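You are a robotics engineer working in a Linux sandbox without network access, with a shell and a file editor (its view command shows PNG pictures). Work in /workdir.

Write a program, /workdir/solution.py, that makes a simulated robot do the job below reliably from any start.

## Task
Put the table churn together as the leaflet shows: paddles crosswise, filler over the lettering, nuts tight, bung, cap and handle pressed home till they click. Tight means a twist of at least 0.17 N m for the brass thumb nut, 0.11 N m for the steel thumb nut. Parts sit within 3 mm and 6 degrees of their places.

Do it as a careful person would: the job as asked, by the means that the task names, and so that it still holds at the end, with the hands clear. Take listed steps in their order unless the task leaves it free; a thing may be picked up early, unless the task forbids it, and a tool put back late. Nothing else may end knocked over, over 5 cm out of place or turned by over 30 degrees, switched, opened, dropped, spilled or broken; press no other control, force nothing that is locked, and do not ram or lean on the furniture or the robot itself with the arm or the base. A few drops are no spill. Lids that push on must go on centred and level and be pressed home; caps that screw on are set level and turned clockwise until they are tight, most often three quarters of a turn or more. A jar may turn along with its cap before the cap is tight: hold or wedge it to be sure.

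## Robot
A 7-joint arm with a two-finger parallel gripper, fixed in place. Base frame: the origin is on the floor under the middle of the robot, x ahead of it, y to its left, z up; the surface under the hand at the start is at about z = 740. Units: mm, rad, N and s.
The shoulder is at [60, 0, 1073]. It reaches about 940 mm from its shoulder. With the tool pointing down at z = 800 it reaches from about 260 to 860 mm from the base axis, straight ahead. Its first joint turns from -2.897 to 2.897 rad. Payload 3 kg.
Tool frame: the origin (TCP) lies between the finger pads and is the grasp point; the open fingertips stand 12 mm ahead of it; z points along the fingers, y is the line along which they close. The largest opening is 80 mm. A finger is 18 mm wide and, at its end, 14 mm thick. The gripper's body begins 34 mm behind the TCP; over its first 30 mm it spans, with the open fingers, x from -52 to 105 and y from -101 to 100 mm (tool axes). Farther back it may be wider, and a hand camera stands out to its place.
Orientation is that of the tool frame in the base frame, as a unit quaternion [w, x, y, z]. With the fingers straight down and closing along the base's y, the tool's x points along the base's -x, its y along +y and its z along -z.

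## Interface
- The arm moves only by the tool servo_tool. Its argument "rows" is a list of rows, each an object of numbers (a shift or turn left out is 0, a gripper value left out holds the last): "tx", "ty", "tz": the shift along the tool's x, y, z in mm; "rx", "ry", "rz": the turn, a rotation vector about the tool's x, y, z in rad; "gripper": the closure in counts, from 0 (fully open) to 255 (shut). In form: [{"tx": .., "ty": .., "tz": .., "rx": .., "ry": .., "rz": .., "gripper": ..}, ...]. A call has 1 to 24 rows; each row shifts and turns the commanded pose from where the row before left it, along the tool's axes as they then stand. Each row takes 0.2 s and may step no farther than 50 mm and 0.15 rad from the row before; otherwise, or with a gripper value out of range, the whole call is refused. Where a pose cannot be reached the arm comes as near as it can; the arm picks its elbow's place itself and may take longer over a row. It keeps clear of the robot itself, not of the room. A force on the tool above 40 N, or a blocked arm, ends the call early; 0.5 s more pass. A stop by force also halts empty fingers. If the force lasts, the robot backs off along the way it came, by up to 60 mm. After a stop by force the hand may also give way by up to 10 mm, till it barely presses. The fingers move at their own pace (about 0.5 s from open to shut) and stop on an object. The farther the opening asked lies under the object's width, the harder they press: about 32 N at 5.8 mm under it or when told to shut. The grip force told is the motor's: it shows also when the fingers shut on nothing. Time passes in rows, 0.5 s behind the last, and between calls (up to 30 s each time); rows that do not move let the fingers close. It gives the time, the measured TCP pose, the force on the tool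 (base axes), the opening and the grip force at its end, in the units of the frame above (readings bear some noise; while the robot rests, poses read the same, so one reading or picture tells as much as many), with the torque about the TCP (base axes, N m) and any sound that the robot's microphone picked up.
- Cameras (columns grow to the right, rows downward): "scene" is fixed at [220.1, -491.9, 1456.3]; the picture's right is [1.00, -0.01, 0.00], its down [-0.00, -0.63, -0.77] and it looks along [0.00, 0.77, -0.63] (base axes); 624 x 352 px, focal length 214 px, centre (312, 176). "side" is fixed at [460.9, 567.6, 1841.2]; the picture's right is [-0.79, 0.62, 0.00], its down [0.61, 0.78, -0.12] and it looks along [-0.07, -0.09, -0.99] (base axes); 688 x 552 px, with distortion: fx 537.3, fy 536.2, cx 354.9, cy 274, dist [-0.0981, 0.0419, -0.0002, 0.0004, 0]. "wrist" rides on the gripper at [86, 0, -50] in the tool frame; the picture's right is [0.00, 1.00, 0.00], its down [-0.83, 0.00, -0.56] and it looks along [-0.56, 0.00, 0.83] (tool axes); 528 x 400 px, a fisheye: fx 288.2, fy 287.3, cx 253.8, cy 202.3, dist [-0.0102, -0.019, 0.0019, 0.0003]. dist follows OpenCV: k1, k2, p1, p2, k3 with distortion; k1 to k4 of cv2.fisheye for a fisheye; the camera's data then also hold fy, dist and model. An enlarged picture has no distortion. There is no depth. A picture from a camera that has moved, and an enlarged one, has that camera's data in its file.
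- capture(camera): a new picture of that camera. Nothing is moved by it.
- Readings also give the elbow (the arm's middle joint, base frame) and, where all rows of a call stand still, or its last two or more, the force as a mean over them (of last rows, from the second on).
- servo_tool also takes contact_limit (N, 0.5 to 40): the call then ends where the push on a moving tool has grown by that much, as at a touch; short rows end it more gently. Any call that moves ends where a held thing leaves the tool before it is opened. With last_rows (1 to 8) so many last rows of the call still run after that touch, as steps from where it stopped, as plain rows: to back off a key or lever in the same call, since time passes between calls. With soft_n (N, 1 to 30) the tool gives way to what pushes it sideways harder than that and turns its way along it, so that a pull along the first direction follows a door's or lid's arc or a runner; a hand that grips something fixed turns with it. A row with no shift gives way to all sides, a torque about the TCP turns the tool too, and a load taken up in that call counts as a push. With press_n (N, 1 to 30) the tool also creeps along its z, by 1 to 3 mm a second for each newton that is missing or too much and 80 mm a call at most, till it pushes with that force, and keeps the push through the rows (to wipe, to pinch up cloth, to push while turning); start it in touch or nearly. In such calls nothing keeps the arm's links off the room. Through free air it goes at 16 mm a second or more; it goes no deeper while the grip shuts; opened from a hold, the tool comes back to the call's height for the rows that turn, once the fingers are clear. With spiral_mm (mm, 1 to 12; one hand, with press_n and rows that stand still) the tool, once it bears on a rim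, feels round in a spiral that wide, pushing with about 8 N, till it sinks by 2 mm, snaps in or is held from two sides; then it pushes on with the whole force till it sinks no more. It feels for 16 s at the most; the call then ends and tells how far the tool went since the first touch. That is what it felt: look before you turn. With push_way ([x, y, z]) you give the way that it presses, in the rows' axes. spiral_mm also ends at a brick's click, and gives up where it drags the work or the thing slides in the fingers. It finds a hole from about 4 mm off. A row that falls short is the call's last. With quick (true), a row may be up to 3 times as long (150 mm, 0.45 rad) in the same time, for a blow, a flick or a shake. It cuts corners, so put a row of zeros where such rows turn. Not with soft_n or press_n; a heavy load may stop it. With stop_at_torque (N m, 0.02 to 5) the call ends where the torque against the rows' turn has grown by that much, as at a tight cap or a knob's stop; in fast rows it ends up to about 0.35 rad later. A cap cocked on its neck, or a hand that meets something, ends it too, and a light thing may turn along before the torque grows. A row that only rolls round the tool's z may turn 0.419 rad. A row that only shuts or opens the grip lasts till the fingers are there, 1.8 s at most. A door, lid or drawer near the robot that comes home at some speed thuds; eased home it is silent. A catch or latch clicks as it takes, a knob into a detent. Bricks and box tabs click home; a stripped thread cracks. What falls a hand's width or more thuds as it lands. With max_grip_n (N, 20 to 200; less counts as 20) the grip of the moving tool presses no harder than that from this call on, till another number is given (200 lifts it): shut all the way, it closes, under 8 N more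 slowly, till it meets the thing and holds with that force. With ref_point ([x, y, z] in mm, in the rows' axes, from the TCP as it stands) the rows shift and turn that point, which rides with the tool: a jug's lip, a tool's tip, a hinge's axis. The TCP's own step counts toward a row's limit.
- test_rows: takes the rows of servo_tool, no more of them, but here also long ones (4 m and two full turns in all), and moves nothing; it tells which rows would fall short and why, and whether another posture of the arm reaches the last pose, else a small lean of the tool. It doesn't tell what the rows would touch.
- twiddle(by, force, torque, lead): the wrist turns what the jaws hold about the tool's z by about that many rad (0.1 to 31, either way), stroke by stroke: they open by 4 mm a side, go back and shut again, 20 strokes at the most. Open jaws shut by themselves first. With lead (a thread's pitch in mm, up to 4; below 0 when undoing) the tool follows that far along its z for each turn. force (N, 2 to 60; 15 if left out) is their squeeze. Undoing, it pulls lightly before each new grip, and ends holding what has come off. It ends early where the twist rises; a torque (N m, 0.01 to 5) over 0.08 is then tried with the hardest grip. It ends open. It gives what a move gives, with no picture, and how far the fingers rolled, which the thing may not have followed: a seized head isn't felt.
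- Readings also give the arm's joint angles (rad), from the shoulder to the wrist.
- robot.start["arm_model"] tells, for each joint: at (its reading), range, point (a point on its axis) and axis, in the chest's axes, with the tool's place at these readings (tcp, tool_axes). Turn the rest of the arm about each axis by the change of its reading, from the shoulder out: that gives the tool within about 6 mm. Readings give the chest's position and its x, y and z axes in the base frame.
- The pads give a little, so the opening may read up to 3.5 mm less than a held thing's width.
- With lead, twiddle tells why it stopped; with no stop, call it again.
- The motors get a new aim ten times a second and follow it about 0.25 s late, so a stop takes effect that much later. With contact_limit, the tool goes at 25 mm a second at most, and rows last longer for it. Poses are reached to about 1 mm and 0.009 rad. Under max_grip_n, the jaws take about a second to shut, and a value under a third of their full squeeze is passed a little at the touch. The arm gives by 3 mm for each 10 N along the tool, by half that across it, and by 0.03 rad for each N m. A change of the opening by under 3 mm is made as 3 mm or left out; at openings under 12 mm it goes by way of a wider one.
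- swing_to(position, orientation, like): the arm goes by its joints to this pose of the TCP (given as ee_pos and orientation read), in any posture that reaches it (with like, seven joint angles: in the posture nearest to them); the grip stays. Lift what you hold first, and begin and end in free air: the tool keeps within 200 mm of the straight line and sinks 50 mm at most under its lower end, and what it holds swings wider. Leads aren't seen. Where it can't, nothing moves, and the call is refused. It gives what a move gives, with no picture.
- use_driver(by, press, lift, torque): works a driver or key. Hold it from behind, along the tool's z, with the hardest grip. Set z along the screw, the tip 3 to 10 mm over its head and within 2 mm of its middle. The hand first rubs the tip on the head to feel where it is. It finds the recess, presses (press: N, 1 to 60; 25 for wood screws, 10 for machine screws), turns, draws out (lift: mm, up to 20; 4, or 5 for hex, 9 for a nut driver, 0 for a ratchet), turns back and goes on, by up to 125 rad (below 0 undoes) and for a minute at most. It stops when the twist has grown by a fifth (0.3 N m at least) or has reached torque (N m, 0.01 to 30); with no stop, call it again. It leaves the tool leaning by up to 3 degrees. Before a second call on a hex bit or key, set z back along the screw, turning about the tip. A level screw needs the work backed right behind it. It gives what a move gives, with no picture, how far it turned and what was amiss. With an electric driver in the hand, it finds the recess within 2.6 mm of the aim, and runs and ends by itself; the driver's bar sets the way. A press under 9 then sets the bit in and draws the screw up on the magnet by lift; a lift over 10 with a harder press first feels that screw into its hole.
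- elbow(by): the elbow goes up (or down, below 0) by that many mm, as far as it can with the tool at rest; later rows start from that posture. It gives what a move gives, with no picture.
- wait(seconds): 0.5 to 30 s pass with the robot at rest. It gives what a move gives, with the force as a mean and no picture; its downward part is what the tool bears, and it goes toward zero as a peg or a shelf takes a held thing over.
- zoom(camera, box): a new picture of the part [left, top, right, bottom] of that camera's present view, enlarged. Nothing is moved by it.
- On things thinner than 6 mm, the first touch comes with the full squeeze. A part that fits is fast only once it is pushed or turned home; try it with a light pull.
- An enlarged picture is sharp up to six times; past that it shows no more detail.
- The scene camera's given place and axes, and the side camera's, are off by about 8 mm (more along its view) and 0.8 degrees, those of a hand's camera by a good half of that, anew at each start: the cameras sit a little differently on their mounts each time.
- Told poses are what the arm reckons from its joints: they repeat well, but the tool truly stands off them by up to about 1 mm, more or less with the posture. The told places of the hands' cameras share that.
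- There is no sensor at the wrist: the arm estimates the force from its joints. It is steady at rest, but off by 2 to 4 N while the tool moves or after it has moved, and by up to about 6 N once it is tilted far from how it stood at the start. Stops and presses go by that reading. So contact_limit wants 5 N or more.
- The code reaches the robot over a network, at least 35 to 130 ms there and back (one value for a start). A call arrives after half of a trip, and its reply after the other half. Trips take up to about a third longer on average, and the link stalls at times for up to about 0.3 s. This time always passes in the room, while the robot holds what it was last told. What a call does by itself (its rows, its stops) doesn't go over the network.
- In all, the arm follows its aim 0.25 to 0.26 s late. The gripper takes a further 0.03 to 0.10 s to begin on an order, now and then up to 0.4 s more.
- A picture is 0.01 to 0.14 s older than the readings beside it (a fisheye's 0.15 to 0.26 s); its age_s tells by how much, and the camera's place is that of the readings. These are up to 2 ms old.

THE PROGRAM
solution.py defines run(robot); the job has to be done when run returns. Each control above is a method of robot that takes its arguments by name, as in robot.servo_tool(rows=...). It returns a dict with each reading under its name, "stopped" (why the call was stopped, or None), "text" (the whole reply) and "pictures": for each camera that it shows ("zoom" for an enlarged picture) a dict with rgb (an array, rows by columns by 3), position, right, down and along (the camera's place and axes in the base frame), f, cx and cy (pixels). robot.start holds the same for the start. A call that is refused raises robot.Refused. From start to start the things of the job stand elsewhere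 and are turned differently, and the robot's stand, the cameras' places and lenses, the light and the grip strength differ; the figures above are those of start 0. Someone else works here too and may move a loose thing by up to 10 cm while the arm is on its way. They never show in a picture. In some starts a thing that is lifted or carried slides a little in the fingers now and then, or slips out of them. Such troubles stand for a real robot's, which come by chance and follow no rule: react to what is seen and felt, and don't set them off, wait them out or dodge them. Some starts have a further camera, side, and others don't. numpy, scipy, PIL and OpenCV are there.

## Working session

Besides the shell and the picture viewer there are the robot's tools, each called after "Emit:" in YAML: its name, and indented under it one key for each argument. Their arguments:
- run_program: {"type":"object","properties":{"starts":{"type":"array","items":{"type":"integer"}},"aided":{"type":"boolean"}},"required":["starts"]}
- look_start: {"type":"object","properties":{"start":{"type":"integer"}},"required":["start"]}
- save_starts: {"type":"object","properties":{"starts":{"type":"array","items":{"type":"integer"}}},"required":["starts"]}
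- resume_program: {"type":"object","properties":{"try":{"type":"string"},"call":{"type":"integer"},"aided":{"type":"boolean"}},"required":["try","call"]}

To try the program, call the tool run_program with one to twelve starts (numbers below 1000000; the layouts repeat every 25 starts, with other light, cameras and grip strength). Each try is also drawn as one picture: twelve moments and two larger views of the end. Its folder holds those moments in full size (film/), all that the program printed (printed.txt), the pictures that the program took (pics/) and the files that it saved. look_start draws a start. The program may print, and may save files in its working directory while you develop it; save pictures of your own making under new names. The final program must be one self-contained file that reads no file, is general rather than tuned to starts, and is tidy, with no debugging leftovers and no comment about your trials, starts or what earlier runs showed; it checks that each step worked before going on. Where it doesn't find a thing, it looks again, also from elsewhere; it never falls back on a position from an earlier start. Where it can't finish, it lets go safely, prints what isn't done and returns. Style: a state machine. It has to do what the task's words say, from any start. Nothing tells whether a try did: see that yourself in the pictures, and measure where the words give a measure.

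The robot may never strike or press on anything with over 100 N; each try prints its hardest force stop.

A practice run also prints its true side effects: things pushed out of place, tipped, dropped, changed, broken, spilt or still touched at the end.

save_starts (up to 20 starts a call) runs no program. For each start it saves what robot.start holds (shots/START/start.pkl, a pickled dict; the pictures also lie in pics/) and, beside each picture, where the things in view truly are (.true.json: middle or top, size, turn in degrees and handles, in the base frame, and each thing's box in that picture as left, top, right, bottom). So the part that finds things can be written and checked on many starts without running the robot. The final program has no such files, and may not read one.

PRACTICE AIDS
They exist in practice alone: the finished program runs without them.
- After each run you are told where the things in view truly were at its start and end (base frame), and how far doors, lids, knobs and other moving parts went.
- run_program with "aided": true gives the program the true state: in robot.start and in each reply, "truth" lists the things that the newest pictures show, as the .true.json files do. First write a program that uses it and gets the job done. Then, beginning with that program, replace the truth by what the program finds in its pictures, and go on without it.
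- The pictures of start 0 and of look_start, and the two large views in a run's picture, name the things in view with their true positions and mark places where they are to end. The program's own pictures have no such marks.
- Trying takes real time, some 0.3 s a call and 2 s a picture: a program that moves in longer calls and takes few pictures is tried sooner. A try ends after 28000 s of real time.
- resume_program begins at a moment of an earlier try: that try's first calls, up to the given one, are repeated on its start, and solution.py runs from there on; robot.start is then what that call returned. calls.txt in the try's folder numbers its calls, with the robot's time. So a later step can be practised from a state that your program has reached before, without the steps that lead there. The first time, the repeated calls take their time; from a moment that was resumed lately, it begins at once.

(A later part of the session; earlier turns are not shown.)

View /workdir/pics/m.png

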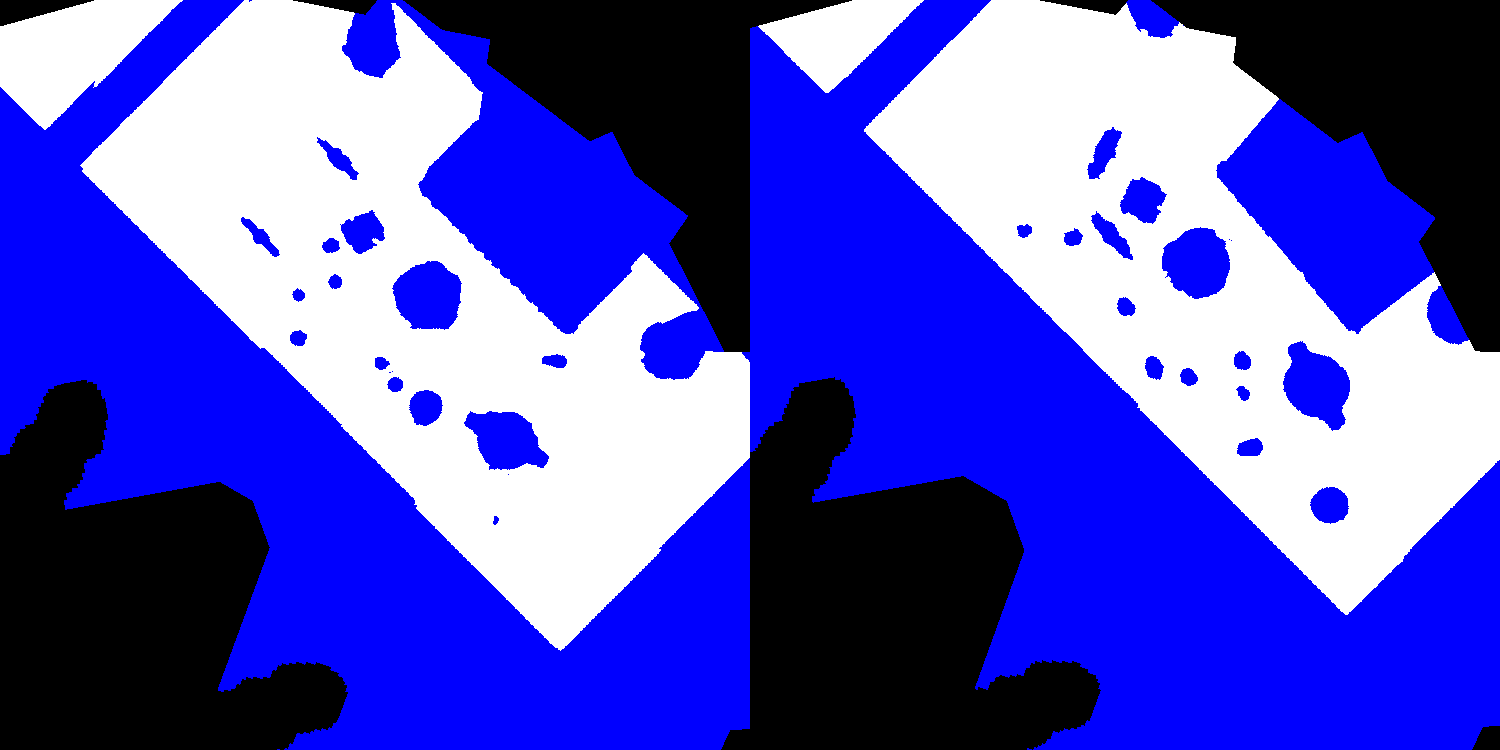

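```bash
cd /workdir; ls; wc -l src/*.py dev/*.py; cat src/p0_base.py src/p1_shapes.py
```

```text
chk.py
dev
mont.py
pics
runs
shots
solution.py
src
start0
summ.py
   100 src/p0_base.py
   295 src/p1_shapes.py
   179 src/p2_vision.py
   203 src/p3_arm.py
    87 src/p4_parts.py
   100 src/p5_table.py
   318 src/p6_job.py
    50 dev/base0.py
    12 dev/build.py
     1 dev/cheat.py
    82 dev/dbg.py
    16 dev/e1.py
    31 dev/e2.py
    29 dev/e3.py
    13 dev/e4.py
    34 dev/e5.py
    33 dev/lib.py
    26 dev/m1.py
     5 dev/m10.py
     3 dev/m11.py
    59 dev/m2.py
    21 dev/m3.py
    10 dev/m4.py
    27 dev/m5.py
     8 dev/m6.py
    31 dev/m7.py
     5 dev/m8.py
    40 dev/m9.py
   115 dev/meas_lib.py
     8 dev/t1.py
    14 dev/t2.py
    28 dev/t3.py
    16 dev/t4.py
    30 dev/x1.py
  2029 total
"""Puts the table churn together in the leaflet's order, with the wrist camera as the only eye.

Every part has an edge model that is fitted to enlarged pictures: on the table, in the hand and
on the churn.  A state machine takes each part through find, pick, mount, secure and check.
Units are mm, rad, N and s.  A pose is a 4 x 4 matrix; a part's z axis points up when it is mounted.
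"""
import re
from dataclasses import dataclass, field
from enum import Enum, auto
from functools import lru_cache

import cv2
import numpy as np
from scipy.ndimage import gaussian_filter1d
from scipy.spatial.transform import Rotation

TABLE = 740.0
X, Y, Z = np.eye(3)
QUARTER = np.pi / 2


class Trouble(Exception):
    """A step didn't go as planned."""


# ---------------------------------------------------------------- poses

def rotation(vector):
    return cv2.Rodrigues(np.asarray(vector, float))[0]


def rotation_vector(axes):
    return cv2.Rodrigues(np.ascontiguousarray(axes))[0].ravel()


def squared_up(axes):
    """The nearest true rotation."""
    u, _, vt = np.linalg.svd(np.asarray(axes, float))
    return u @ vt


def pose(place=(0, 0, 0), axes=np.eye(3)):
    result = np.eye(4)
    result[:3, :3], result[:3, 3] = axes, place
    return result


def turn(axis, angle):
    return pose(axes=rotation(axis * angle))


def standing(place, yaw):
    return pose(place, rotation(Z * yaw))


def inverse(frame):
    return pose(-frame[:3, 3] @ frame[:3, :3], frame[:3, :3].T)


def apply(frame, points):
    return np.asarray(points, float) @ frame[:3, :3].T + frame[:3, 3]


def shifted(frame, shift):
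    return pose(frame[:3, 3] + shift, frame[:3, :3])


def spun(frame, angle):
    """The frame turned about the vertical through its origin."""
    return pose(frame[:3, 3], rotation(Z * angle) @ frame[:3, :3])


def yaw_of(frame):
    return np.arctan2(frame[1, 0] - frame[0, 1], frame[0, 0] + frame[1, 1])


def tilt_of(frame):
    return np.arccos(np.clip(frame[2, 2], -1, 1))


def wrapped(angle, period=2 * np.pi):
    return (angle + period / 2) % period - period / 2


def unit(vector):
    return vector / (np.linalg.norm(vector, axis=-1, keepdims=True) + 1e-12)


def heading(angle):
    return np.array([np.cos(angle), np.sin(angle), 0.0])


def around(count, span=2 * np.pi):
    return np.arange(count) * span / count


def spaced(low, high, pitch):
    return np.linspace(low, high, int(np.ceil(abs(high - low) / pitch)) + 1)


# ---------------------------------------------------------------- shapes

@dataclass
class Block:
    """A box along the shape's axes, with the bores that go through it."""
    x: tuple
    y: tuple
    z: tuple
    bores: tuple = ()

    def crossing(self, start, way, grow):
        low, high = np.array([self.x, self.y, self.z], float).T
        a, b = (low - grow - start) / way, (high + grow - start) / way
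        return np.minimum(a, b).max(1), np.maximum(a, b).min(1)

    def points(self):
        sides = [spaced(*side, 5) for side in (self.x, self.y, self.z)]
        return np.stack(np.meshgrid(*sides), -1).reshape(-1, 3)


@dataclass
class Round:
    """An upright cylinder, with the bores that go through it."""
    radius: float
    z: tuple
    x: float = 0.0
    y: float = 0.0
    bores: tuple = ()

    def crossing(self, start, way, grow):
        offset, flat = start[:, :2] - (self.x, self.y), way[:, :2]
        speed = (flat ** 2).sum(1)
        middle = -(offset * flat).sum(1) / speed
        half = np.sqrt(np.maximum(middle ** 2 - ((offset ** 2).sum(1) - (self.radius + grow) ** 2) / speed, 0))
        a, b = (self.z[0] - grow - start[:, 2]) / way[:, 2], (self.z[1] + grow - start[:, 2]) / way[:, 2]
        return np.maximum(middle - half, np.minimum(a, b)), np.minimum(middle + half, np.maximum(a, b))

    def points(self):
        inner = max([b.radius for b in self.bores if isinstance(b, Round) and b.x == b.y == 0], default=0)
        return np.array([(self.x + r * np.cos(a), self.y + r * np.sin(a), z)
                         for r in spaced(inner, self.radius, 8) for a in around(int(1.6 * r) + 6)
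                         for z in spaced(*self.z, 8)])


class Shape:
    """A thing's creases and curved skins, which show as edges, and the solids that fill it."""

    def __init__(self, pitch, *solids):
        self.pitch, self.solids, self.skins = pitch, solids, []
        self.creases, self.tangents = np.zeros((0, 3)), np.zeros((0, 3))
        self.cloud = np.vstack([solid.points() for solid in solids])
        self.low, self.high = self.cloud.min(0), self.cloud.max(0)
        self.middle = (self.low + self.high) / 2
        body = solids[0].points()
        radius = (body[:, 0].max() + max(body[:, 0].max() / 2, np.hypot(*body[:, :2].T).min())) / 2
        self.patch = np.array([radius * heading(a) + (body[:, 2].max() - 1) * Z for a in around(24)])

    def _add(self, points, tangents):
        self.creases = np.vstack([self.creases, points])
        self.tangents = np.vstack([self.tangents, np.broadcast_to(tangents, points.shape)])

    def ring(self, radius, z, x=0.0, y=0.0, plane=(X, Y)):
        angles = around(max(16, int(2 * np.pi * radius / self.pitch)))[:, None]
        cos, sin = np.cos(angles), np.sin(angles)
        self._add((x, y, z) + radius * (cos * plane[0] + sin * plane[1]), cos * plane[1] - sin * plane[0])

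    def line(self, *corners):
        for a, b in zip(np.array(corners[:-1], float), np.array(corners[1:], float)):
            count = max(2, round(np.linalg.norm(b - a) / self.pitch))
            self._add(a + (np.arange(count)[:, None] + 1) / (count + 1) * (b - a), unit(b - a))

    def square(self, half, z):
        self.line(*[(a * half, b * half, z) for a, b in ((1, 1), (-1, 1), (-1, -1), (1, -1), (1, 1))])

    def skin(self, *profile, x=0.0, y=0.0):
        """A smooth surface of revolution through the (radius, z) points, which run upward."""
        rows = []
        for a, b in zip(np.array(profile[:-1], float), np.array(profile[1:], float)):
            count, way = max(1, round(np.linalg.norm(b - a) / self.pitch)), unit(b - a)
            rows += [(*(a + (i + 1) / count * (b - a)), way[1], -way[0]) for i in range(count)]
        radius, z, outward, upward = np.array(rows).T[:, :, None, None]
        ways = np.array([heading(a) for a in around(int(np.clip(2 * np.pi * radius.max() / self.pitch, 48, 96)))])
        self.skins.append(((x, y, 0) + radius * ways + z * Z, outward * ways + upward * Z))

    def edges(self, eye):
        """Points and tangents of the creases and of the skins' outlines as seen from the eye."""
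        points, tangents = [self.creases], [self.tangents]
        for places, normals in self.skins:
            facing = (unit(eye - places) * normals).sum(2)
            flank, crest = np.zeros((2, *facing.shape), bool)
            for step in (1, -1):
                beside = np.roll(facing, step, 1)
                flank |= (facing * beside < 0) & (abs(facing) <= abs(beside))
            crest[:-1] = facing[:-1] * facing[1:] < 0
            points += [places[flank], places[crest]]
            tangents += [unit(np.cross(normals[flank], eye - places[flank])), unit(np.cross(normals[crest], Z))]
        return np.vstack(points), np.vstack(tangents)

    def hides(self, points, eye, grow):
        """Which of the points this shape, grown by so much, hides from the eye."""
        way = unit(eye - points) + 1e-9
        far = np.linalg.norm(eye - points, axis=1)
        hidden = np.zeros(len(points), bool)
        for solid in self.solids:
            enter, leave = solid.crossing(points, way, grow)
            enter, leave = np.maximum(enter, 0), np.minimum(leave, far)
            length = leave - enter
            for bore in solid.bores:
                a, b = bore.crossing(points, way, -grow)
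                length -= np.maximum(np.minimum(b, leave) - np.maximum(a, enter), 0)
            hidden |= length > 0.01
        return hidden


THROUGH = (-50, 200)
SQUARE_BORE = Block((-5.4, 5.4), (-5.4, 5.4), THROUGH)
STUD_X, STUD_TOP, RIM, BEARING_TOP = 78.0, 128.0, 98.2, 25.8
SPINDLE_LENGTH, FLANGE = 152.0, (18.5, 21.5)
BAR_TOP, LUG_TOP, DISC_TOP, FILLER_Y, POST_Y, POST_BOSS, POST_TOP = 21.7, 11.6, 7.6, -37.2, 46.0, 22.0, 53.0
WHEEL_HUB, CRANK_X, CRANK_BOSS, CRANK_TOP = 19.7, 27.6, 24.0, 40.0


def crock_shape():
    lugs = [Block(x, (-8.8, 8.8), (72, 98.4)) for x in ((-87.6, -62), (62, 87.6))]
    studs = [Round(2.95, (98, STUD_TOP - 0.7), x) for x in (-STUD_X, STUD_X)]
    shape = Shape(4, Round(62.5, (0, RIM), bores=(Round(56, THROUGH),)), Round(12.75, (0, BEARING_TOP)), *lugs, *studs)
    shape.ring(56, RIM)
    shape.skin((63, 88), (63, 96.4), (62.5, 97.7), (61.2, RIM), (58, RIM))
    shape.skin((63, 4), (63, 66))
    shape.pitch = 2
    shape.ring(12.75, BEARING_TOP)
    for side in (-1, 1):
        shape.line((side * 63, -8.6, 98.3), (side * 87.4, -8.6, 98.3), (side * 87.4, 8.6, 98.3), (side * 63, 8.6, 98.3))
        shape.skin((2.95, 101), (2.95, STUD_TOP - 2), x=side * STUD_X)
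        for y in (-8.6, 8.6):
            shape.line((side * 87.4, y, 75), (side * 87.4, y, 97))
    return shape


def spindle_shape():
    shape = Shape(3, Round(4, (0, FLANGE[0])), Round(9.5, FLANGE), Block((-5, 5), (-5, 5), (21, 134.5)),
                  Block((-3, 3), (-3, 3), (134, 139.5)), Round(3, (139, 150)), Round(1.6, (149, SPINDLE_LENGTH)))
    corners = ((1, 1), (-1, 1), (-1, -1), (1, -1))
    for a, b in corners:
        shape.line((5 * a, 5 * b, 22), (5 * a, 5 * b, 134.5))
    shape.pitch = 1.2
    for a, b in corners:
        shape.line((5 * a, 5 * b, 134.5), (3 * a, 3 * b, 139.5))
    shape.square(5, 134.5)
    shape.ring(9.5, FLANGE[1])
    shape.ring(1.6, SPINDLE_LENGTH)
    shape.skin((3, 140), (3, 150))
    return shape


def paddle_shape():
    blades = [Block(x, (-3.95, 3.95), (0, 24)) for x in ((-50, -10), (10, 50))]
    shape = Shape(2, Round(12, (0, 24), bores=(SQUARE_BORE,)), *blades)
    shape.ring(12, 24)
    shape.ring(12, 0)
    for side in (-1, 1):
        for z in (0, 24):
            shape.line((side * 12, -3.95, z), (side * 50, -3.95, z), (side * 50, 3.95, z), (side * 12, 3.95, z))
        for y in (-3.95, 3.95):
            shape.line((side * 50, y, 0), (side * 50, y, 24))
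    shape.pitch = 1
    shape.square(5.4, 24)
    return shape


def collar_shape():
    shape = Shape(1.2, Round(12.9, (0, 14), bores=(Round(7.5, THROUGH),)))
    shape.skin((12.9, 1), (12.9, 13))
    for z, inward in ((0, 1), (14, -1)):
        shape.ring(12.8, z + 0.3 * inward)
        shape.ring(7.5, z + inward)
    return shape


def lid_shape():
    middle = Round(7.7, THROUGH)
    shape = Shape(4, Round(61.8, (0, DISC_TOP), bores=(middle, Round(11.3, THROUGH, y=FILLER_Y))),
                  Block((-66, 66), (-13, 13), (7, BAR_TOP), (middle,)),
                  Block((-90, -62), (-13, 13), (0, LUG_TOP)), Block((62, 90), (-13, 13), (0, LUG_TOP)),
                  Round(9, (7, POST_BOSS), y=POST_Y), Round(4, (21, 41), y=POST_Y), Round(2.9, (40, POST_TOP), y=POST_Y))
    shape.ring(61.8, DISC_TOP)
    shape.line(*[(66 * a, 13 * b, BAR_TOP) for a, b in ((1, 1), (-1, 1), (-1, -1), (1, -1), (1, 1))])
    for side in (-1, 1):
        shape.line((-59, 13 * side, DISC_TOP), (59, 13 * side, DISC_TOP))
        shape.line(*[(side * x, y, LUG_TOP) for x, y in ((66, -13), (90, -13), (90, 13), (66, 13))])
    shape.pitch = 1.6
    for side in (-1, 1):
        shape.ring(3.7, LUG_TOP, x=side * STUD_X)
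    shape.ring(7.7, BAR_TOP)
    shape.ring(11.3, DISC_TOP, y=FILLER_Y)
    shape.ring(9, POST_BOSS, y=POST_Y)
    shape.ring(9, DISC_TOP, y=POST_Y)
    shape.skin((4, 24), (4, 40), y=POST_Y)
    shape.skin((2.9, 43), (2.9, 52), y=POST_Y)
    return shape


def nut_shape(radius, height):
    bore = (Round(3.25, THROUGH),)
    shape = Shape(1.0, Round(radius, (2, height), bores=bore), Round(6, (0, 2.5), bores=bore))
    shape.ring(radius, height)
    shape.ring(radius, 2)
    shape.skin((radius, 2.5), (radius, height - 0.5))
    shape.pitch = 0.6
    shape.ring(3.25, height)
    return shape


def bung_shape():
    shape = Shape(1.3, Round(14.4, (7.6, 23.8)), Round(10, (0, 8)))
    shape.ring(14.4, 23.4)
    shape.ring(14.4, 7.6)
    shape.skin((14.5, 8), (14.5, 23))
    return shape


def pinion_shape():
    shape = Shape(1.0, Round(10.5, (0, 20), bores=(SQUARE_BORE,)), Round(11.5, (0, 7.9), bores=(SQUARE_BORE,)))
    shape.ring(10.5, 20)
    shape.square(5.4, 20)
    shape.skin((10.5, 9), (10.5, 19.5))
    for angle in around(12) + np.pi / 12:
        tooth = [(11.5, -1.5, 8), (14.4, -0.95, 8), (14.4, 0.95, 8), (11.5, 1.5, 8)]
        shape.line(*apply(turn(Z, angle), tooth))
    return shape


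def cap_shape():
    shape = Shape(1.0, Round(9, (0, 14)), Round(4, (13, 16)))
    shape.ring(9, 0.2)
    shape.ring(9, 14)
    shape.skin((9, 0.5), (9, 13.5))
    return shape


def wheel_shape():
    spokes = Block((-26, 26), (-3.5, 3.5), (0, 5)), Block((-3.5, 3.5), (-26, 26), (0, 5))
    shape = Shape(1.8, Round(33, (0, 6.5), bores=(Round(25, THROUGH),)), Round(10, (0, WHEEL_HUB)), *spokes,
                  Block((9, 24), (-3.5, 3.5), (0, 13)), Round(6, (0, CRANK_BOSS), CRANK_X),
                  Round(3, (23, CRANK_TOP - 0.8), CRANK_X))
    shape.ring(25, 6.5)
    for angle in around(4)[1:]:
        for y in (-3.5, 3.5):
            shape.line(*apply(turn(Z, angle), [(10, y, 5), (24.5, y, 5)]))
    shape.pitch = 1.0
    shape.ring(9.7, WHEEL_HUB)
    shape.ring(4.3, WHEEL_HUB)
    shape.ring(5.8, CRANK_BOSS, CRANK_X)
    shape.skin((6, 8), (6, CRANK_BOSS - 1), x=CRANK_X)
    shape.skin((3, CRANK_BOSS + 1), (3, CRANK_TOP - 1.5), x=CRANK_X)
    return shape


def handle_shape():
    shape = Shape(1.2, Round(8, (0, 22)), Round(9.2, (22, 39.5)), Round(10.45, (26.5, 36)), Round(6, (39, 41.5)))
    shape.skin((8, 1), (8, 18), (10.5, 26.5), (10.5, 36), (10.2, 37.6), (9.2, 39.3), (7.4, 40.8), (4.5, 41.7))
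    shape.ring(7.8, 0.3)
    shape.ring(8, 18)
    return shape


def holder_shape():
    shape = Shape(3, Block((-30, 30), (-30, 30), (0, 19), (Round(4.5, THROUGH),)))
    shape.square(30, 19)
    shape.square(30, 0)
    return shape


def stud_shape():
    shape = Shape(0.8, Round(2.95, (-16, -0.7)))
    shape.skin((2.95, -14), (2.95, -1.5))
    return shape


@lru_cache(maxsize=None)
def hand_shape(opening):
    """The gripper and its camera in the tool frame, with the edges of the finger pads."""
    blocks = [Block((-22, 22), (-104, 104), (-48, -34)), Block((-33, 33), (-104, 104), (-100, -48))]
    for side in (-1, 1):
        for half, (near, far), z in ((9, (0, 14.5), (-5, 12)), (10, (7, 19), (-15, -5)), (10.5, (12, 27), (-34, -15))):
            blocks.append(Block((-half, half), tuple(sorted(side * (opening / 2 + y) for y in (near, far))), z))
    shape = Shape(1.0, *blocks)
    for side in (-1, 1):
        face, back = side * opening / 2, side * (opening / 2 + 9.5)
        shape.line((9, back, -4), (9, back, 8))
        shape.line((9, face + side, 9.8), (9, back, 9.8))
        shape.line((-9, face + side * 1.5, -4.8), (-9, back - side * 2, -4.8))
    return shape
```

```bash
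cd /workdir; cat src/p2_vision.py src/p3_arm.py
```

```text
# ---------------------------------------------------------------- pictures and fitting

FREE, FIXED = 1e3, 1e-4
ON_TABLE = (FREE, FREE, 0.3, FIXED, FIXED, 1.0)


class View:
    """An enlarged wrist picture with the tool's pose; the mount is shared and refined in place."""

    def __init__(self, picture, tool, opening, mount):
        self.image = picture['rgb'].astype(np.float32)
        self.focal, self.centre = picture['f'], np.array([picture['cx'], picture['cy']]) - 0.5
        self.tool, self.mount, self.hand = tool, mount, hand_shape(round(opening, 1))
        self._maps = {}

    @property
    def camera(self):
        return self.tool @ self.mount

    def project(self, points):
        seen = apply(inverse(self.camera), points)
        return seen[..., :2] / np.maximum(seen[..., 2:], 1.0) * self.focal + self.centre

    def on_level(self, pixels, z):
        flat = (np.asarray(pixels, float) - self.centre) / self.focal
        ways = np.concatenate([flat, np.ones_like(flat[..., :1])], -1) @ self.camera[:3, :3].T
        return self.camera[:3, 3] + ways * (z - self.camera[2, 3]) / ways[..., 2:]

    def scale(self, point):
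        """Pixels to the millimetre at that point."""
        return self.focal / max(apply(inverse(self.camera), point)[2], 1.0)

    def shows(self, points, others=(), margin=4):
        pixels, eye = self.project(points), self.camera[:3, 3]
        shown = ((pixels > margin) & (pixels < np.array(self.image.shape[1::-1]) - margin)).all(1)
        for shape, frame in [(self.hand, self.tool), *others]:
            shown &= ~shape.hides(apply(inverse(frame), points), apply(inverse(frame), eye), 0.3)
        return shown

    def colours(self, pixels):
        pixels = np.atleast_3d(pixels.T).T.astype(np.float32)
        return cv2.remap(self.image, pixels[..., 0], pixels[..., 1], cv2.INTER_LINEAR, borderMode=cv2.BORDER_REPLICATE)

    def edges(self, shape, frame, others=()):
        """The shape's visible edge points in the base frame, their pixels and their normals there."""
        eye = apply(inverse(frame), self.camera[:3, 3])
        local, tangents = shape.edges(eye)
        points = apply(frame, local)
        shown = shape is self.hand or self.shows(points, others) & ~shape.hides(local, eye, -0.15)
        points, tangents = points[shown].reshape(-1, 3), tangents[shown].reshape(-1, 3) @ frame[:3, :3].T
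        pixels = self.project(points)
        along = unit(self.project(points + 0.1 * tangents) - pixels)
        return points, pixels, along[:, ::-1] * (-1, 1)

    def nearest_edges(self, pixels, normals, radius):
        """How far along each normal the picture's likeliest edge lies, and its strength from 0 to 1."""
        steps = np.arange(-np.ceil(radius) - 2, np.ceil(radius) + 2.1, 0.5)
        across, along = pixels[:, None] + normals[:, None] * steps[:, None], normals[:, None, ::-1] * (1, -1)
        profile = sum(self.colours(across + offset * along) for offset in (-2, -1, 0, 1, 2)) / 5
        slope = 2 * np.linalg.norm(gaussian_filter1d(profile, 1.6, axis=1, order=1), axis=2)
        before, here, after = slope[:, :-2], slope[:, 1:-1], slope[:, 2:]
        strength = ((here >= before) & (here > after) & (here > 1.5)) * here / (here + 5)
        best = (strength * np.exp(-1.4 * (steps[1:-1] / radius) ** 2)).argmax(1)
        before, here, after, strength = (a[np.arange(len(best)), best] for a in (before, here, after, strength))
        return steps[1:-1][best] + np.clip(0.25 * (before - after) / (before - 2 * here + after - 1e-6), -0.5, 0.5), strength

    def edge_maps(self, slack):
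        """For twelve directions of the normal: the strongest such edge within slack pixels."""
        if slack not in self._maps:
            smooth = cv2.GaussianBlur(self.image, (0, 0), 0.9)
            gx, gy = (cv2.Sobel(smooth, cv2.CV_32F, a, 1 - a, scale=1 / 8) for a in (1, 0))
            cos, sin = (gx * gx - gy * gy).sum(2), 2 * (gx * gy).sum(2)
            power = np.hypot(cos, sin) + 1e-6
            strength = power / (power + 25)
            disc = cv2.getStructuringElement(cv2.MORPH_ELLIPSE, (2 * slack + 1,) * 2)
            maps = [strength * np.maximum((cos * np.cos(a) + sin * np.sin(a)) / power, 0) ** 3 for a in around(12)]
            self._maps[slack] = np.array([cv2.blur(cv2.dilate(m.astype(np.float32), disc), (slack + 1 | 1,) * 2) for m in maps])
        return self._maps[slack]

    def equations(self, shape, frame, others, radius, pivot):
        """Rows that tie a small shift and turn of the shape, in the pivot's axes, to the edges found."""
        points, pixels, normals = self.edges(shape, frame, others)
        if len(points) < 8:
            return np.zeros((0, 6)), np.zeros(0), np.zeros(0), 1.0
        offsets, strength = self.nearest_edges(pixels, normals, radius)
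        seen = apply(inverse(self.camera), points)
        pull = np.c_[normals, -(normals * seen[:, :2]).sum(1) / seen[:, 2]] * self.focal / seen[:, 2:]
        pull = pull @ self.camera[:3, :3].T @ pivot[:3, :3]
        rows = np.c_[pull, np.cross(apply(inverse(pivot), points), pull)]
        return rows, offsets, strength, np.hypot(0.45, 0.08 * self.scale(points.mean(0)))


def solve(blocks, error, spread, radius):
    """The robust least-squares step for blocks of edge equations and a prior of that spread."""
    prior = 1 / np.asarray(spread, float) ** 2
    step = np.zeros(len(prior))
    for _ in range(5):
        matrix, vector = np.diag(prior), -prior * error
        for rows, offsets, strength, noise in blocks:
            weight = strength / (1 + ((offsets - rows @ step) / max(noise, radius / 4)) ** 2) / noise ** 2
            weight = weight * min(1, 60 / max(len(rows), 1))
            matrix, vector = matrix + (rows.T * weight) @ rows, vector + (rows.T * weight) @ offsets
        step = np.linalg.solve(matrix, vector)
    return step


def nudge(pivot, step):
    return pivot @ pose(step[:3], rotation(step[3:])) @ inverse(pivot)


def departure(frame, prior, pivot):
    change = inverse(pivot) @ frame @ inverse(prior) @ pivot
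    return np.r_[change[:3, 3], rotation_vector(change[:3, :3])]


def agreement(blocks):
    """The share of a model's edges that the pictures bear out."""
    hits = [strength * np.exp(-0.5 * (offsets / (1.6 * noise)) ** 2) for _, offsets, strength, noise in blocks]
    return sum(h.sum() for h in hits) / max(sum(map(len, hits)), 25)


def fit(views, shape, frame, spread, others=(), pivot=None, prior=None, radii=(6, 4, 3, 2)):
    """Refines a pose; spread tells how far it may shift and turn from the prior in the pivot's axes."""
    prior = frame if prior is None else prior
    pivot = pose(prior[:3, 3]) if pivot is None else pivot
    for radius in radii:
        blocks = [view.equations(shape, frame, others, radius, pivot) for view in views]
        frame = nudge(pivot, solve(blocks, departure(frame, prior, pivot), spread, radius)) @ frame
    return frame, agreement([view.equations(shape, frame, others, 3, pivot) for view in views])


def search(view, shape, starts, reach, ways, others, count, cells=12):
    """The likeliest poses among the starts, each shifted by up to reach along the two ways."""
    scale = view.scale(apply(starts[0], shape.middle))
    pitch = max(reach / cells, 1.5 / scale)
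    maps = view.edge_maps(int(np.clip(round(0.6 * pitch * scale), 1, 8)))
    line = pitch * np.arange(-round(reach / pitch), round(reach / pitch) + 1)
    shifts = np.stack(np.meshgrid(line, line), -1).reshape(-1, 2) @ np.array(ways)
    found = []
    for start in starts:
        points, _, normals = view.edges(shape, start, others)
        if len(points) < 8:
            continue
        every = len(points) // 160 + 1
        bins = np.round(np.arctan2(normals[::every, 1], normals[::every, 0]) * 12 / np.pi).astype(int) % 12
        pixels = np.round(view.project(points[::every] + shifts[:, None])).astype(int)
        pixels = np.clip(pixels, 0, np.array(maps.shape[:0:-1]) - 1)
        scores = maps[bins, pixels[..., 1], pixels[..., 0]].mean(1)
        for _ in range(2):
            best = scores.argmax()
            found.append((scores[best], shifted(start, shifts[best])))
            scores[np.linalg.norm(shifts - shifts[best], axis=1) < 2.5 * pitch] = -1
    return [frame for _, frame in sorted(found, key=lambda item: -item[0])[:count]]


def locate(views, shape, starts, reach, spread=ON_TABLE, others=(), ways=(X, Y), count=3, **options):
    """Searches the first view, fits in all of them and gives the best pose with its agreement."""
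    guesses = search(views[0], shape, starts, reach, ways, others, count)
    fits = [fit(views, shape, guess, spread, others, **options) for guess in guesses]
    return max(fits, key=lambda item: item[1], default=(starts[0], 0.0))


def calibrate(views, shape, frame):
    """Refines the camera's mount from views of one standing thing and of the finger pads."""
    mount, first, start = views[0].mount, views[0].mount.copy(), frame
    spread = (8, 8, 8, 0.015, 0.015, 0.015, FREE, FREE, 1.5, 0.004, 0.004, 1.0)
    for radius in (12, 9, 6, 4, 3, 2, 2):
        blocks, pivot = [], pose(start[:3, 3])
        for view in views:
            rows, *rest = view.equations(shape, frame, (), radius, pivot)
            blocks.append((np.c_[-view.equations(shape, frame, (), radius, view.camera)[0], rows], *rest))
            rows, *rest = view.equations(view.hand, view.tool, (), radius, view.camera)
            blocks.append((np.c_[-rows, 0 * rows], *rest))
        step = solve(blocks, np.r_[departure(mount, first, first), departure(frame, start, pivot)], spread, radius)
        mount[:] = mount @ pose(step[:3], rotation(step[3:6]))
        frame = nudge(pivot, step[6:]) @ frame
    return frame, agreement(blocks[::2]), agreement(blocks[1::2])


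# ---------------------------------------------------------------- the arm

SHOULDER = np.array([60.0, 0.0, 1073.0])
UPPER_ARM, FOREARM, FULL_STRETCH, EASY_STRETCH = 326.6, 392.8, 712.0, 700.0
TWIST_RANGE = (-2.0, 3.57)
DOWN = turn(Y, np.pi)
OPEN = 80.0
UPPER_HAND = (Block((20, 106), (-18, 18), (-90, -44)), Block((-62, 62), (-104, 104), (-150, -100)))


def bearing(point):
    return np.arctan2(point[1] - SHOULDER[1], point[0] - SHOULDER[0])


def distance_out(point):
    return np.hypot(point[0] - SHOULDER[0], point[1] - SHOULDER[1])


def place_at(angle, distance, z=TABLE):
    return SHOULDER * (1, 1, 0) + distance * heading(angle) + z * Z


def pointing_down(place, yaw, lean=0.0):
    """A tool pose; at yaw = bearing the camera is on the robot's side, and a lean lowers it."""
    return standing(place, yaw) @ turn(Y, -lean) @ DOWN


def arm_points(tool):
    """Flange, wrist and elbow with the elbow up, and the bend between forearm and tool."""
    along = tool[:3, 2]
    flange = tool[:3, 3] - 207 * along
    out = heading(bearing(flange))
    wrist = flange - 88 * unit(np.cross(along, np.cross(Z, out)))
    span = np.linalg.norm(wrist - SHOULDER)
    slope = np.arcsin((wrist[2] - SHOULDER[2]) / span)
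    slope -= np.arccos(min(1, (span ** 2 + FOREARM ** 2 - UPPER_ARM ** 2) / (2 * span * FOREARM)))
    elbow = wrist - FOREARM * (np.cos(slope) * out + np.sin(slope) * Z)
    return flange, wrist, elbow, slope - 0.21 - np.arctan2(along[2], along @ out)


def stretch(tool):
    return np.linalg.norm(arm_points(tool)[1] - SHOULDER)


def to_polar(tool):
    """Bearing, distance, height, twist about the vertical and the two tilts of a tool pose."""
    place = tool[:3, 3]
    axes = (turn(Z, -bearing(place)) @ tool @ DOWN)[:3, :3]
    tilt = unit(np.cross(Z, axes[:, 2])) * tilt_of(axes)
    twist = wrapped(yaw_of(rotation(-tilt) @ axes) - np.mean(TWIST_RANGE)) + np.mean(TWIST_RANGE)
    return np.array([bearing(place), distance_out(place), place[2], twist, *tilt[:2]])


def from_polar(polar):
    angle, distance, z, twist, *tilt = polar
    return standing(place_at(angle, distance, z), angle) @ pose(axes=rotation([*tilt, 0])) @ turn(Z, twist) @ DOWN


def in_reach(tool, limit=FULL_STRETCH):
    return (270 < stretch(tool) <= limit and arm_points(tool)[3] > -0.42
            and TWIST_RANGE[0] < to_polar(tool)[3] < TWIST_RANGE[1])


def arc(start, goal, limit):
    """The way round the shoulder from start to goal, drawn in where the arm is too short."""
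    a, b = to_polar(start), to_polar(goal)
    b[0] = a[0] + wrapped(b[0] - a[0])

    def at(share):
        polar = a + share * (b - a)
        for _ in range(3):
            polar[1] -= max(stretch(from_polar(polar)) - limit, 0)
        return from_polar(polar)
    return at


def straight(start, goal):
    swing = rotation_vector(start[:3, :3].T @ goal[:3, :3])
    return lambda share: pose(start[:3, 3] + share * (goal[:3, 3] - start[:3, 3]), start[:3, :3] @ rotation(share * swing))


def gap(a, b):
    """Distance and angle between two poses."""
    return np.linalg.norm(a[:3, 3] - b[:3, 3]), np.linalg.norm(rotation_vector(a[:3, :3].T @ b[:3, :3]))


def rows_through(poses):
    steps = [inverse(a) @ b for a, b in zip(poses, poses[1:])]
    return [dict(zip(('tx', 'ty', 'tz', 'rx', 'ry', 'rz'), map(float, (*s[:3, 3], *rotation_vector(s[:3, :3])))))
            for s in steps]


def clearance(tool, opening, cloud, load=None):
    """The least distance of hand, wrist and load from the obstacle points and the table."""
    blocks = [*hand_shape(round(opening)).solids, *UPPER_HAND]
    boxes = np.array([(b.x, b.y, b.z) for b in blocks] + ([] if load is None else [np.c_[load.min(0), load.max(0)]]), float)
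    floor = tool[2, 3] + (boxes * tool[2, :3, None]).min(2).sum(1) - TABLE
    least = (floor + 4 * (boxes[:, 2, 1] > 0)).min()
    cloud = cloud[np.linalg.norm(cloud - tool[:3, 3], axis=1) < 420]
    local = apply(inverse(tool), cloud)
    local = local[((local > boxes[..., 0].min(0) - 30) & (local < boxes[..., 1].max(0) + 30)).all(1), None]
    outside = np.maximum(np.maximum(boxes[..., 0] - local, local - boxes[..., 1]), 0)
    least = min(least, np.sqrt((outside ** 2).sum(2).min(initial=30 ** 2)))
    joints = [tool[:3, 3] - 150 * tool[:3, 2], *arm_points(tool)[:3]]
    for a, b, radius in zip(joints, joints[1:], (55, 65, 75)):
        share = np.clip((cloud - a) @ (b - a) / ((b - a) @ (b - a)), 0, 1)[:, None]
        least = min(least, np.linalg.norm(cloud - a - share * (b - a), axis=1).min(initial=1e3) - radius)
    return least


class Arm:
    """Moves the robot and takes its pictures."""

    def __init__(self, robot):
        self.robot = robot
        self.lens = robot.start['pictures']['wrist']
        self._note(robot.start)
        self.told_mount = inverse(self.tool) @ self._camera(self.lens)
        if 'arm_model' in robot.start:
            axes = squared_up(np.array(robot.start['arm_model']['tool_axes']) @ robot.start['chest axes']).T
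            self.told_mount = inverse(pose(self.tool[:3, 3], axes)) @ self._camera(self.lens)
        self.mount = self.told_mount.copy()

    @staticmethod
    def _camera(picture):
        return pose(picture['position'], squared_up([picture['right'], picture['down'], picture['along']]).T)

    def _note(self, reply):
        w, x, y, z = reply['orientation']
        self.reply, self.tool = reply, pose(reply['ee_pos'], Rotation.from_quat([x, y, z, w]).as_matrix())
        self.opening = reply['grip_width']

    def call(self, control, **arguments):
        try:
            self._note(getattr(self.robot, control)(**arguments))
        except self.robot.Refused as refusal:
            raise Trouble(f'{control} was refused: {refusal}') from refusal
        return self.reply

    def grip(self, opening, **options):
        self.call('servo_tool', rows=[{'gripper': round(255 * (1 - min(opening, OPEN) / OPEN))}, {}], **options)

    def follow(self, path, speed=42.0, rest=1):
        """Runs along a path in free air, easing in and out; speed is in mm a row."""
        shares = np.linspace(0, 1, 17)
        poses = [path(share) for share in shares]
        costs = np.cumsum([0] + [max(np.divide(gap(a, b), (speed, 0.13))) + 1e-6 for a, b in zip(poses, poses[1:])])
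        calls = int(np.ceil(costs[-1] / 17))
        paces = np.r_[0, 0.25, 0.6, np.ones(max(0, int(np.ceil(costs[-1] / calls - 1.7)))), 0.6, 0.25]
        for index in range(calls):
            marks = np.interp((index + paces.cumsum() / paces.sum()) / calls * costs[-1], costs, shares)
            stopped = self.call('servo_tool', rows=rows_through([path(mark) for mark in marks]) + [{}] * rest)['stopped']
            if stopped:
                raise Trouble(f'a move was stopped: {stopped}')

    def move(self, goal, speed=20.0, rest=3):
        self.follow(straight(self.tool, goal), speed, rest)

    def travel(self, goal, cloud, load=None):
        """Goes up, across and down, no higher than the obstacles ask."""
        limit = max(EASY_STRETCH, min(stretch(self.tool), 718), stretch(goal))
        for height in max(self.tool[2, 3], goal[2, 3]) + np.arange(0, 320, 20):
            a, b = (shifted(end, (height - end[2, 3]) * Z) for end in (self.tool, goal))
            across = arc(a, b, limit)
            count = int(max(np.divide(gap(a, b), (14, 0.12)))) + 2
            if all(clearance(across(share), self.opening, cloud, load) > 12 for share in np.linspace(0, 1, count)):
                break
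        for end in (across(0), across(1)):
            if max(np.divide(gap(self.tool, end), (3, 0.02))) > 1 and max(np.divide(gap(end, goal), (3, 0.02))) > 1:
                self.follow(arc(self.tool, end, limit))
        self.follow(arc(self.tool, goal, limit + 1), rest=3)
        if max(np.divide(gap(self.tool, goal), (5, 0.04))) > 1:
            raise Trouble('the arm fell short of its goal')

    def feel(self, goal, limit=7.0, step=1.0):
        """Creeps toward the goal and tells whether it touched something on the way."""
        count = max(1, int(np.ceil(max(np.divide(gap(self.tool, goal), (step, 0.02))))))
        path = straight(self.tool, goal)
        rows = rows_through([path(share) for share in np.linspace(0, 1, count + 1)])
        for first in range(0, count, 24):
            if self.call('servo_tool', rows=rows[first:first + 24], contact_limit=limit)['stopped']:
                return True
        return False

    def viewpoint(self, target, distance, yaw, slant):
        """The tool pose that looks at the target from that far, slanted so much from the vertical."""
        tool = pointing_down(target, yaw, slant - tilt_of(self.mount))
        return shifted(tool, target - apply(tool @ self.mount, distance * Z))

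    def look(self, points=None):
        """An enlarged picture that takes in the points, or the widest one."""
        frame, size, middle = np.array(self.lens['rgb'].shape[1::-1]), 380.0, np.array([self.lens['cx'], self.lens['cy']])
        if points is not None:
            seen = apply(inverse(self.tool @ self.mount), points)
            off_axis = np.arctan2(np.linalg.norm(seen[:, :2], axis=1), seen[:, 2])
            pixels = np.clip(middle + self.lens['f'] * off_axis[:, None] * unit(seen[:, :2]), 0, frame)
            size, middle = np.clip(np.ptp(pixels, axis=0).max(), 88, size), (pixels.min(0) + pixels.max(0)) / 2
        corner = np.clip(middle - size / 2, 0, frame - size)
        picture = self.robot.zoom(camera='wrist', box=[float(v) for v in (*corner, *(corner + size))])['pictures']['zoom']
        self.tool = pose(self.tool[:3, 3], (self._camera(picture) @ inverse(self.told_mount))[:3, :3])
        return View(picture, self.tool, self.opening, self.mount)
```

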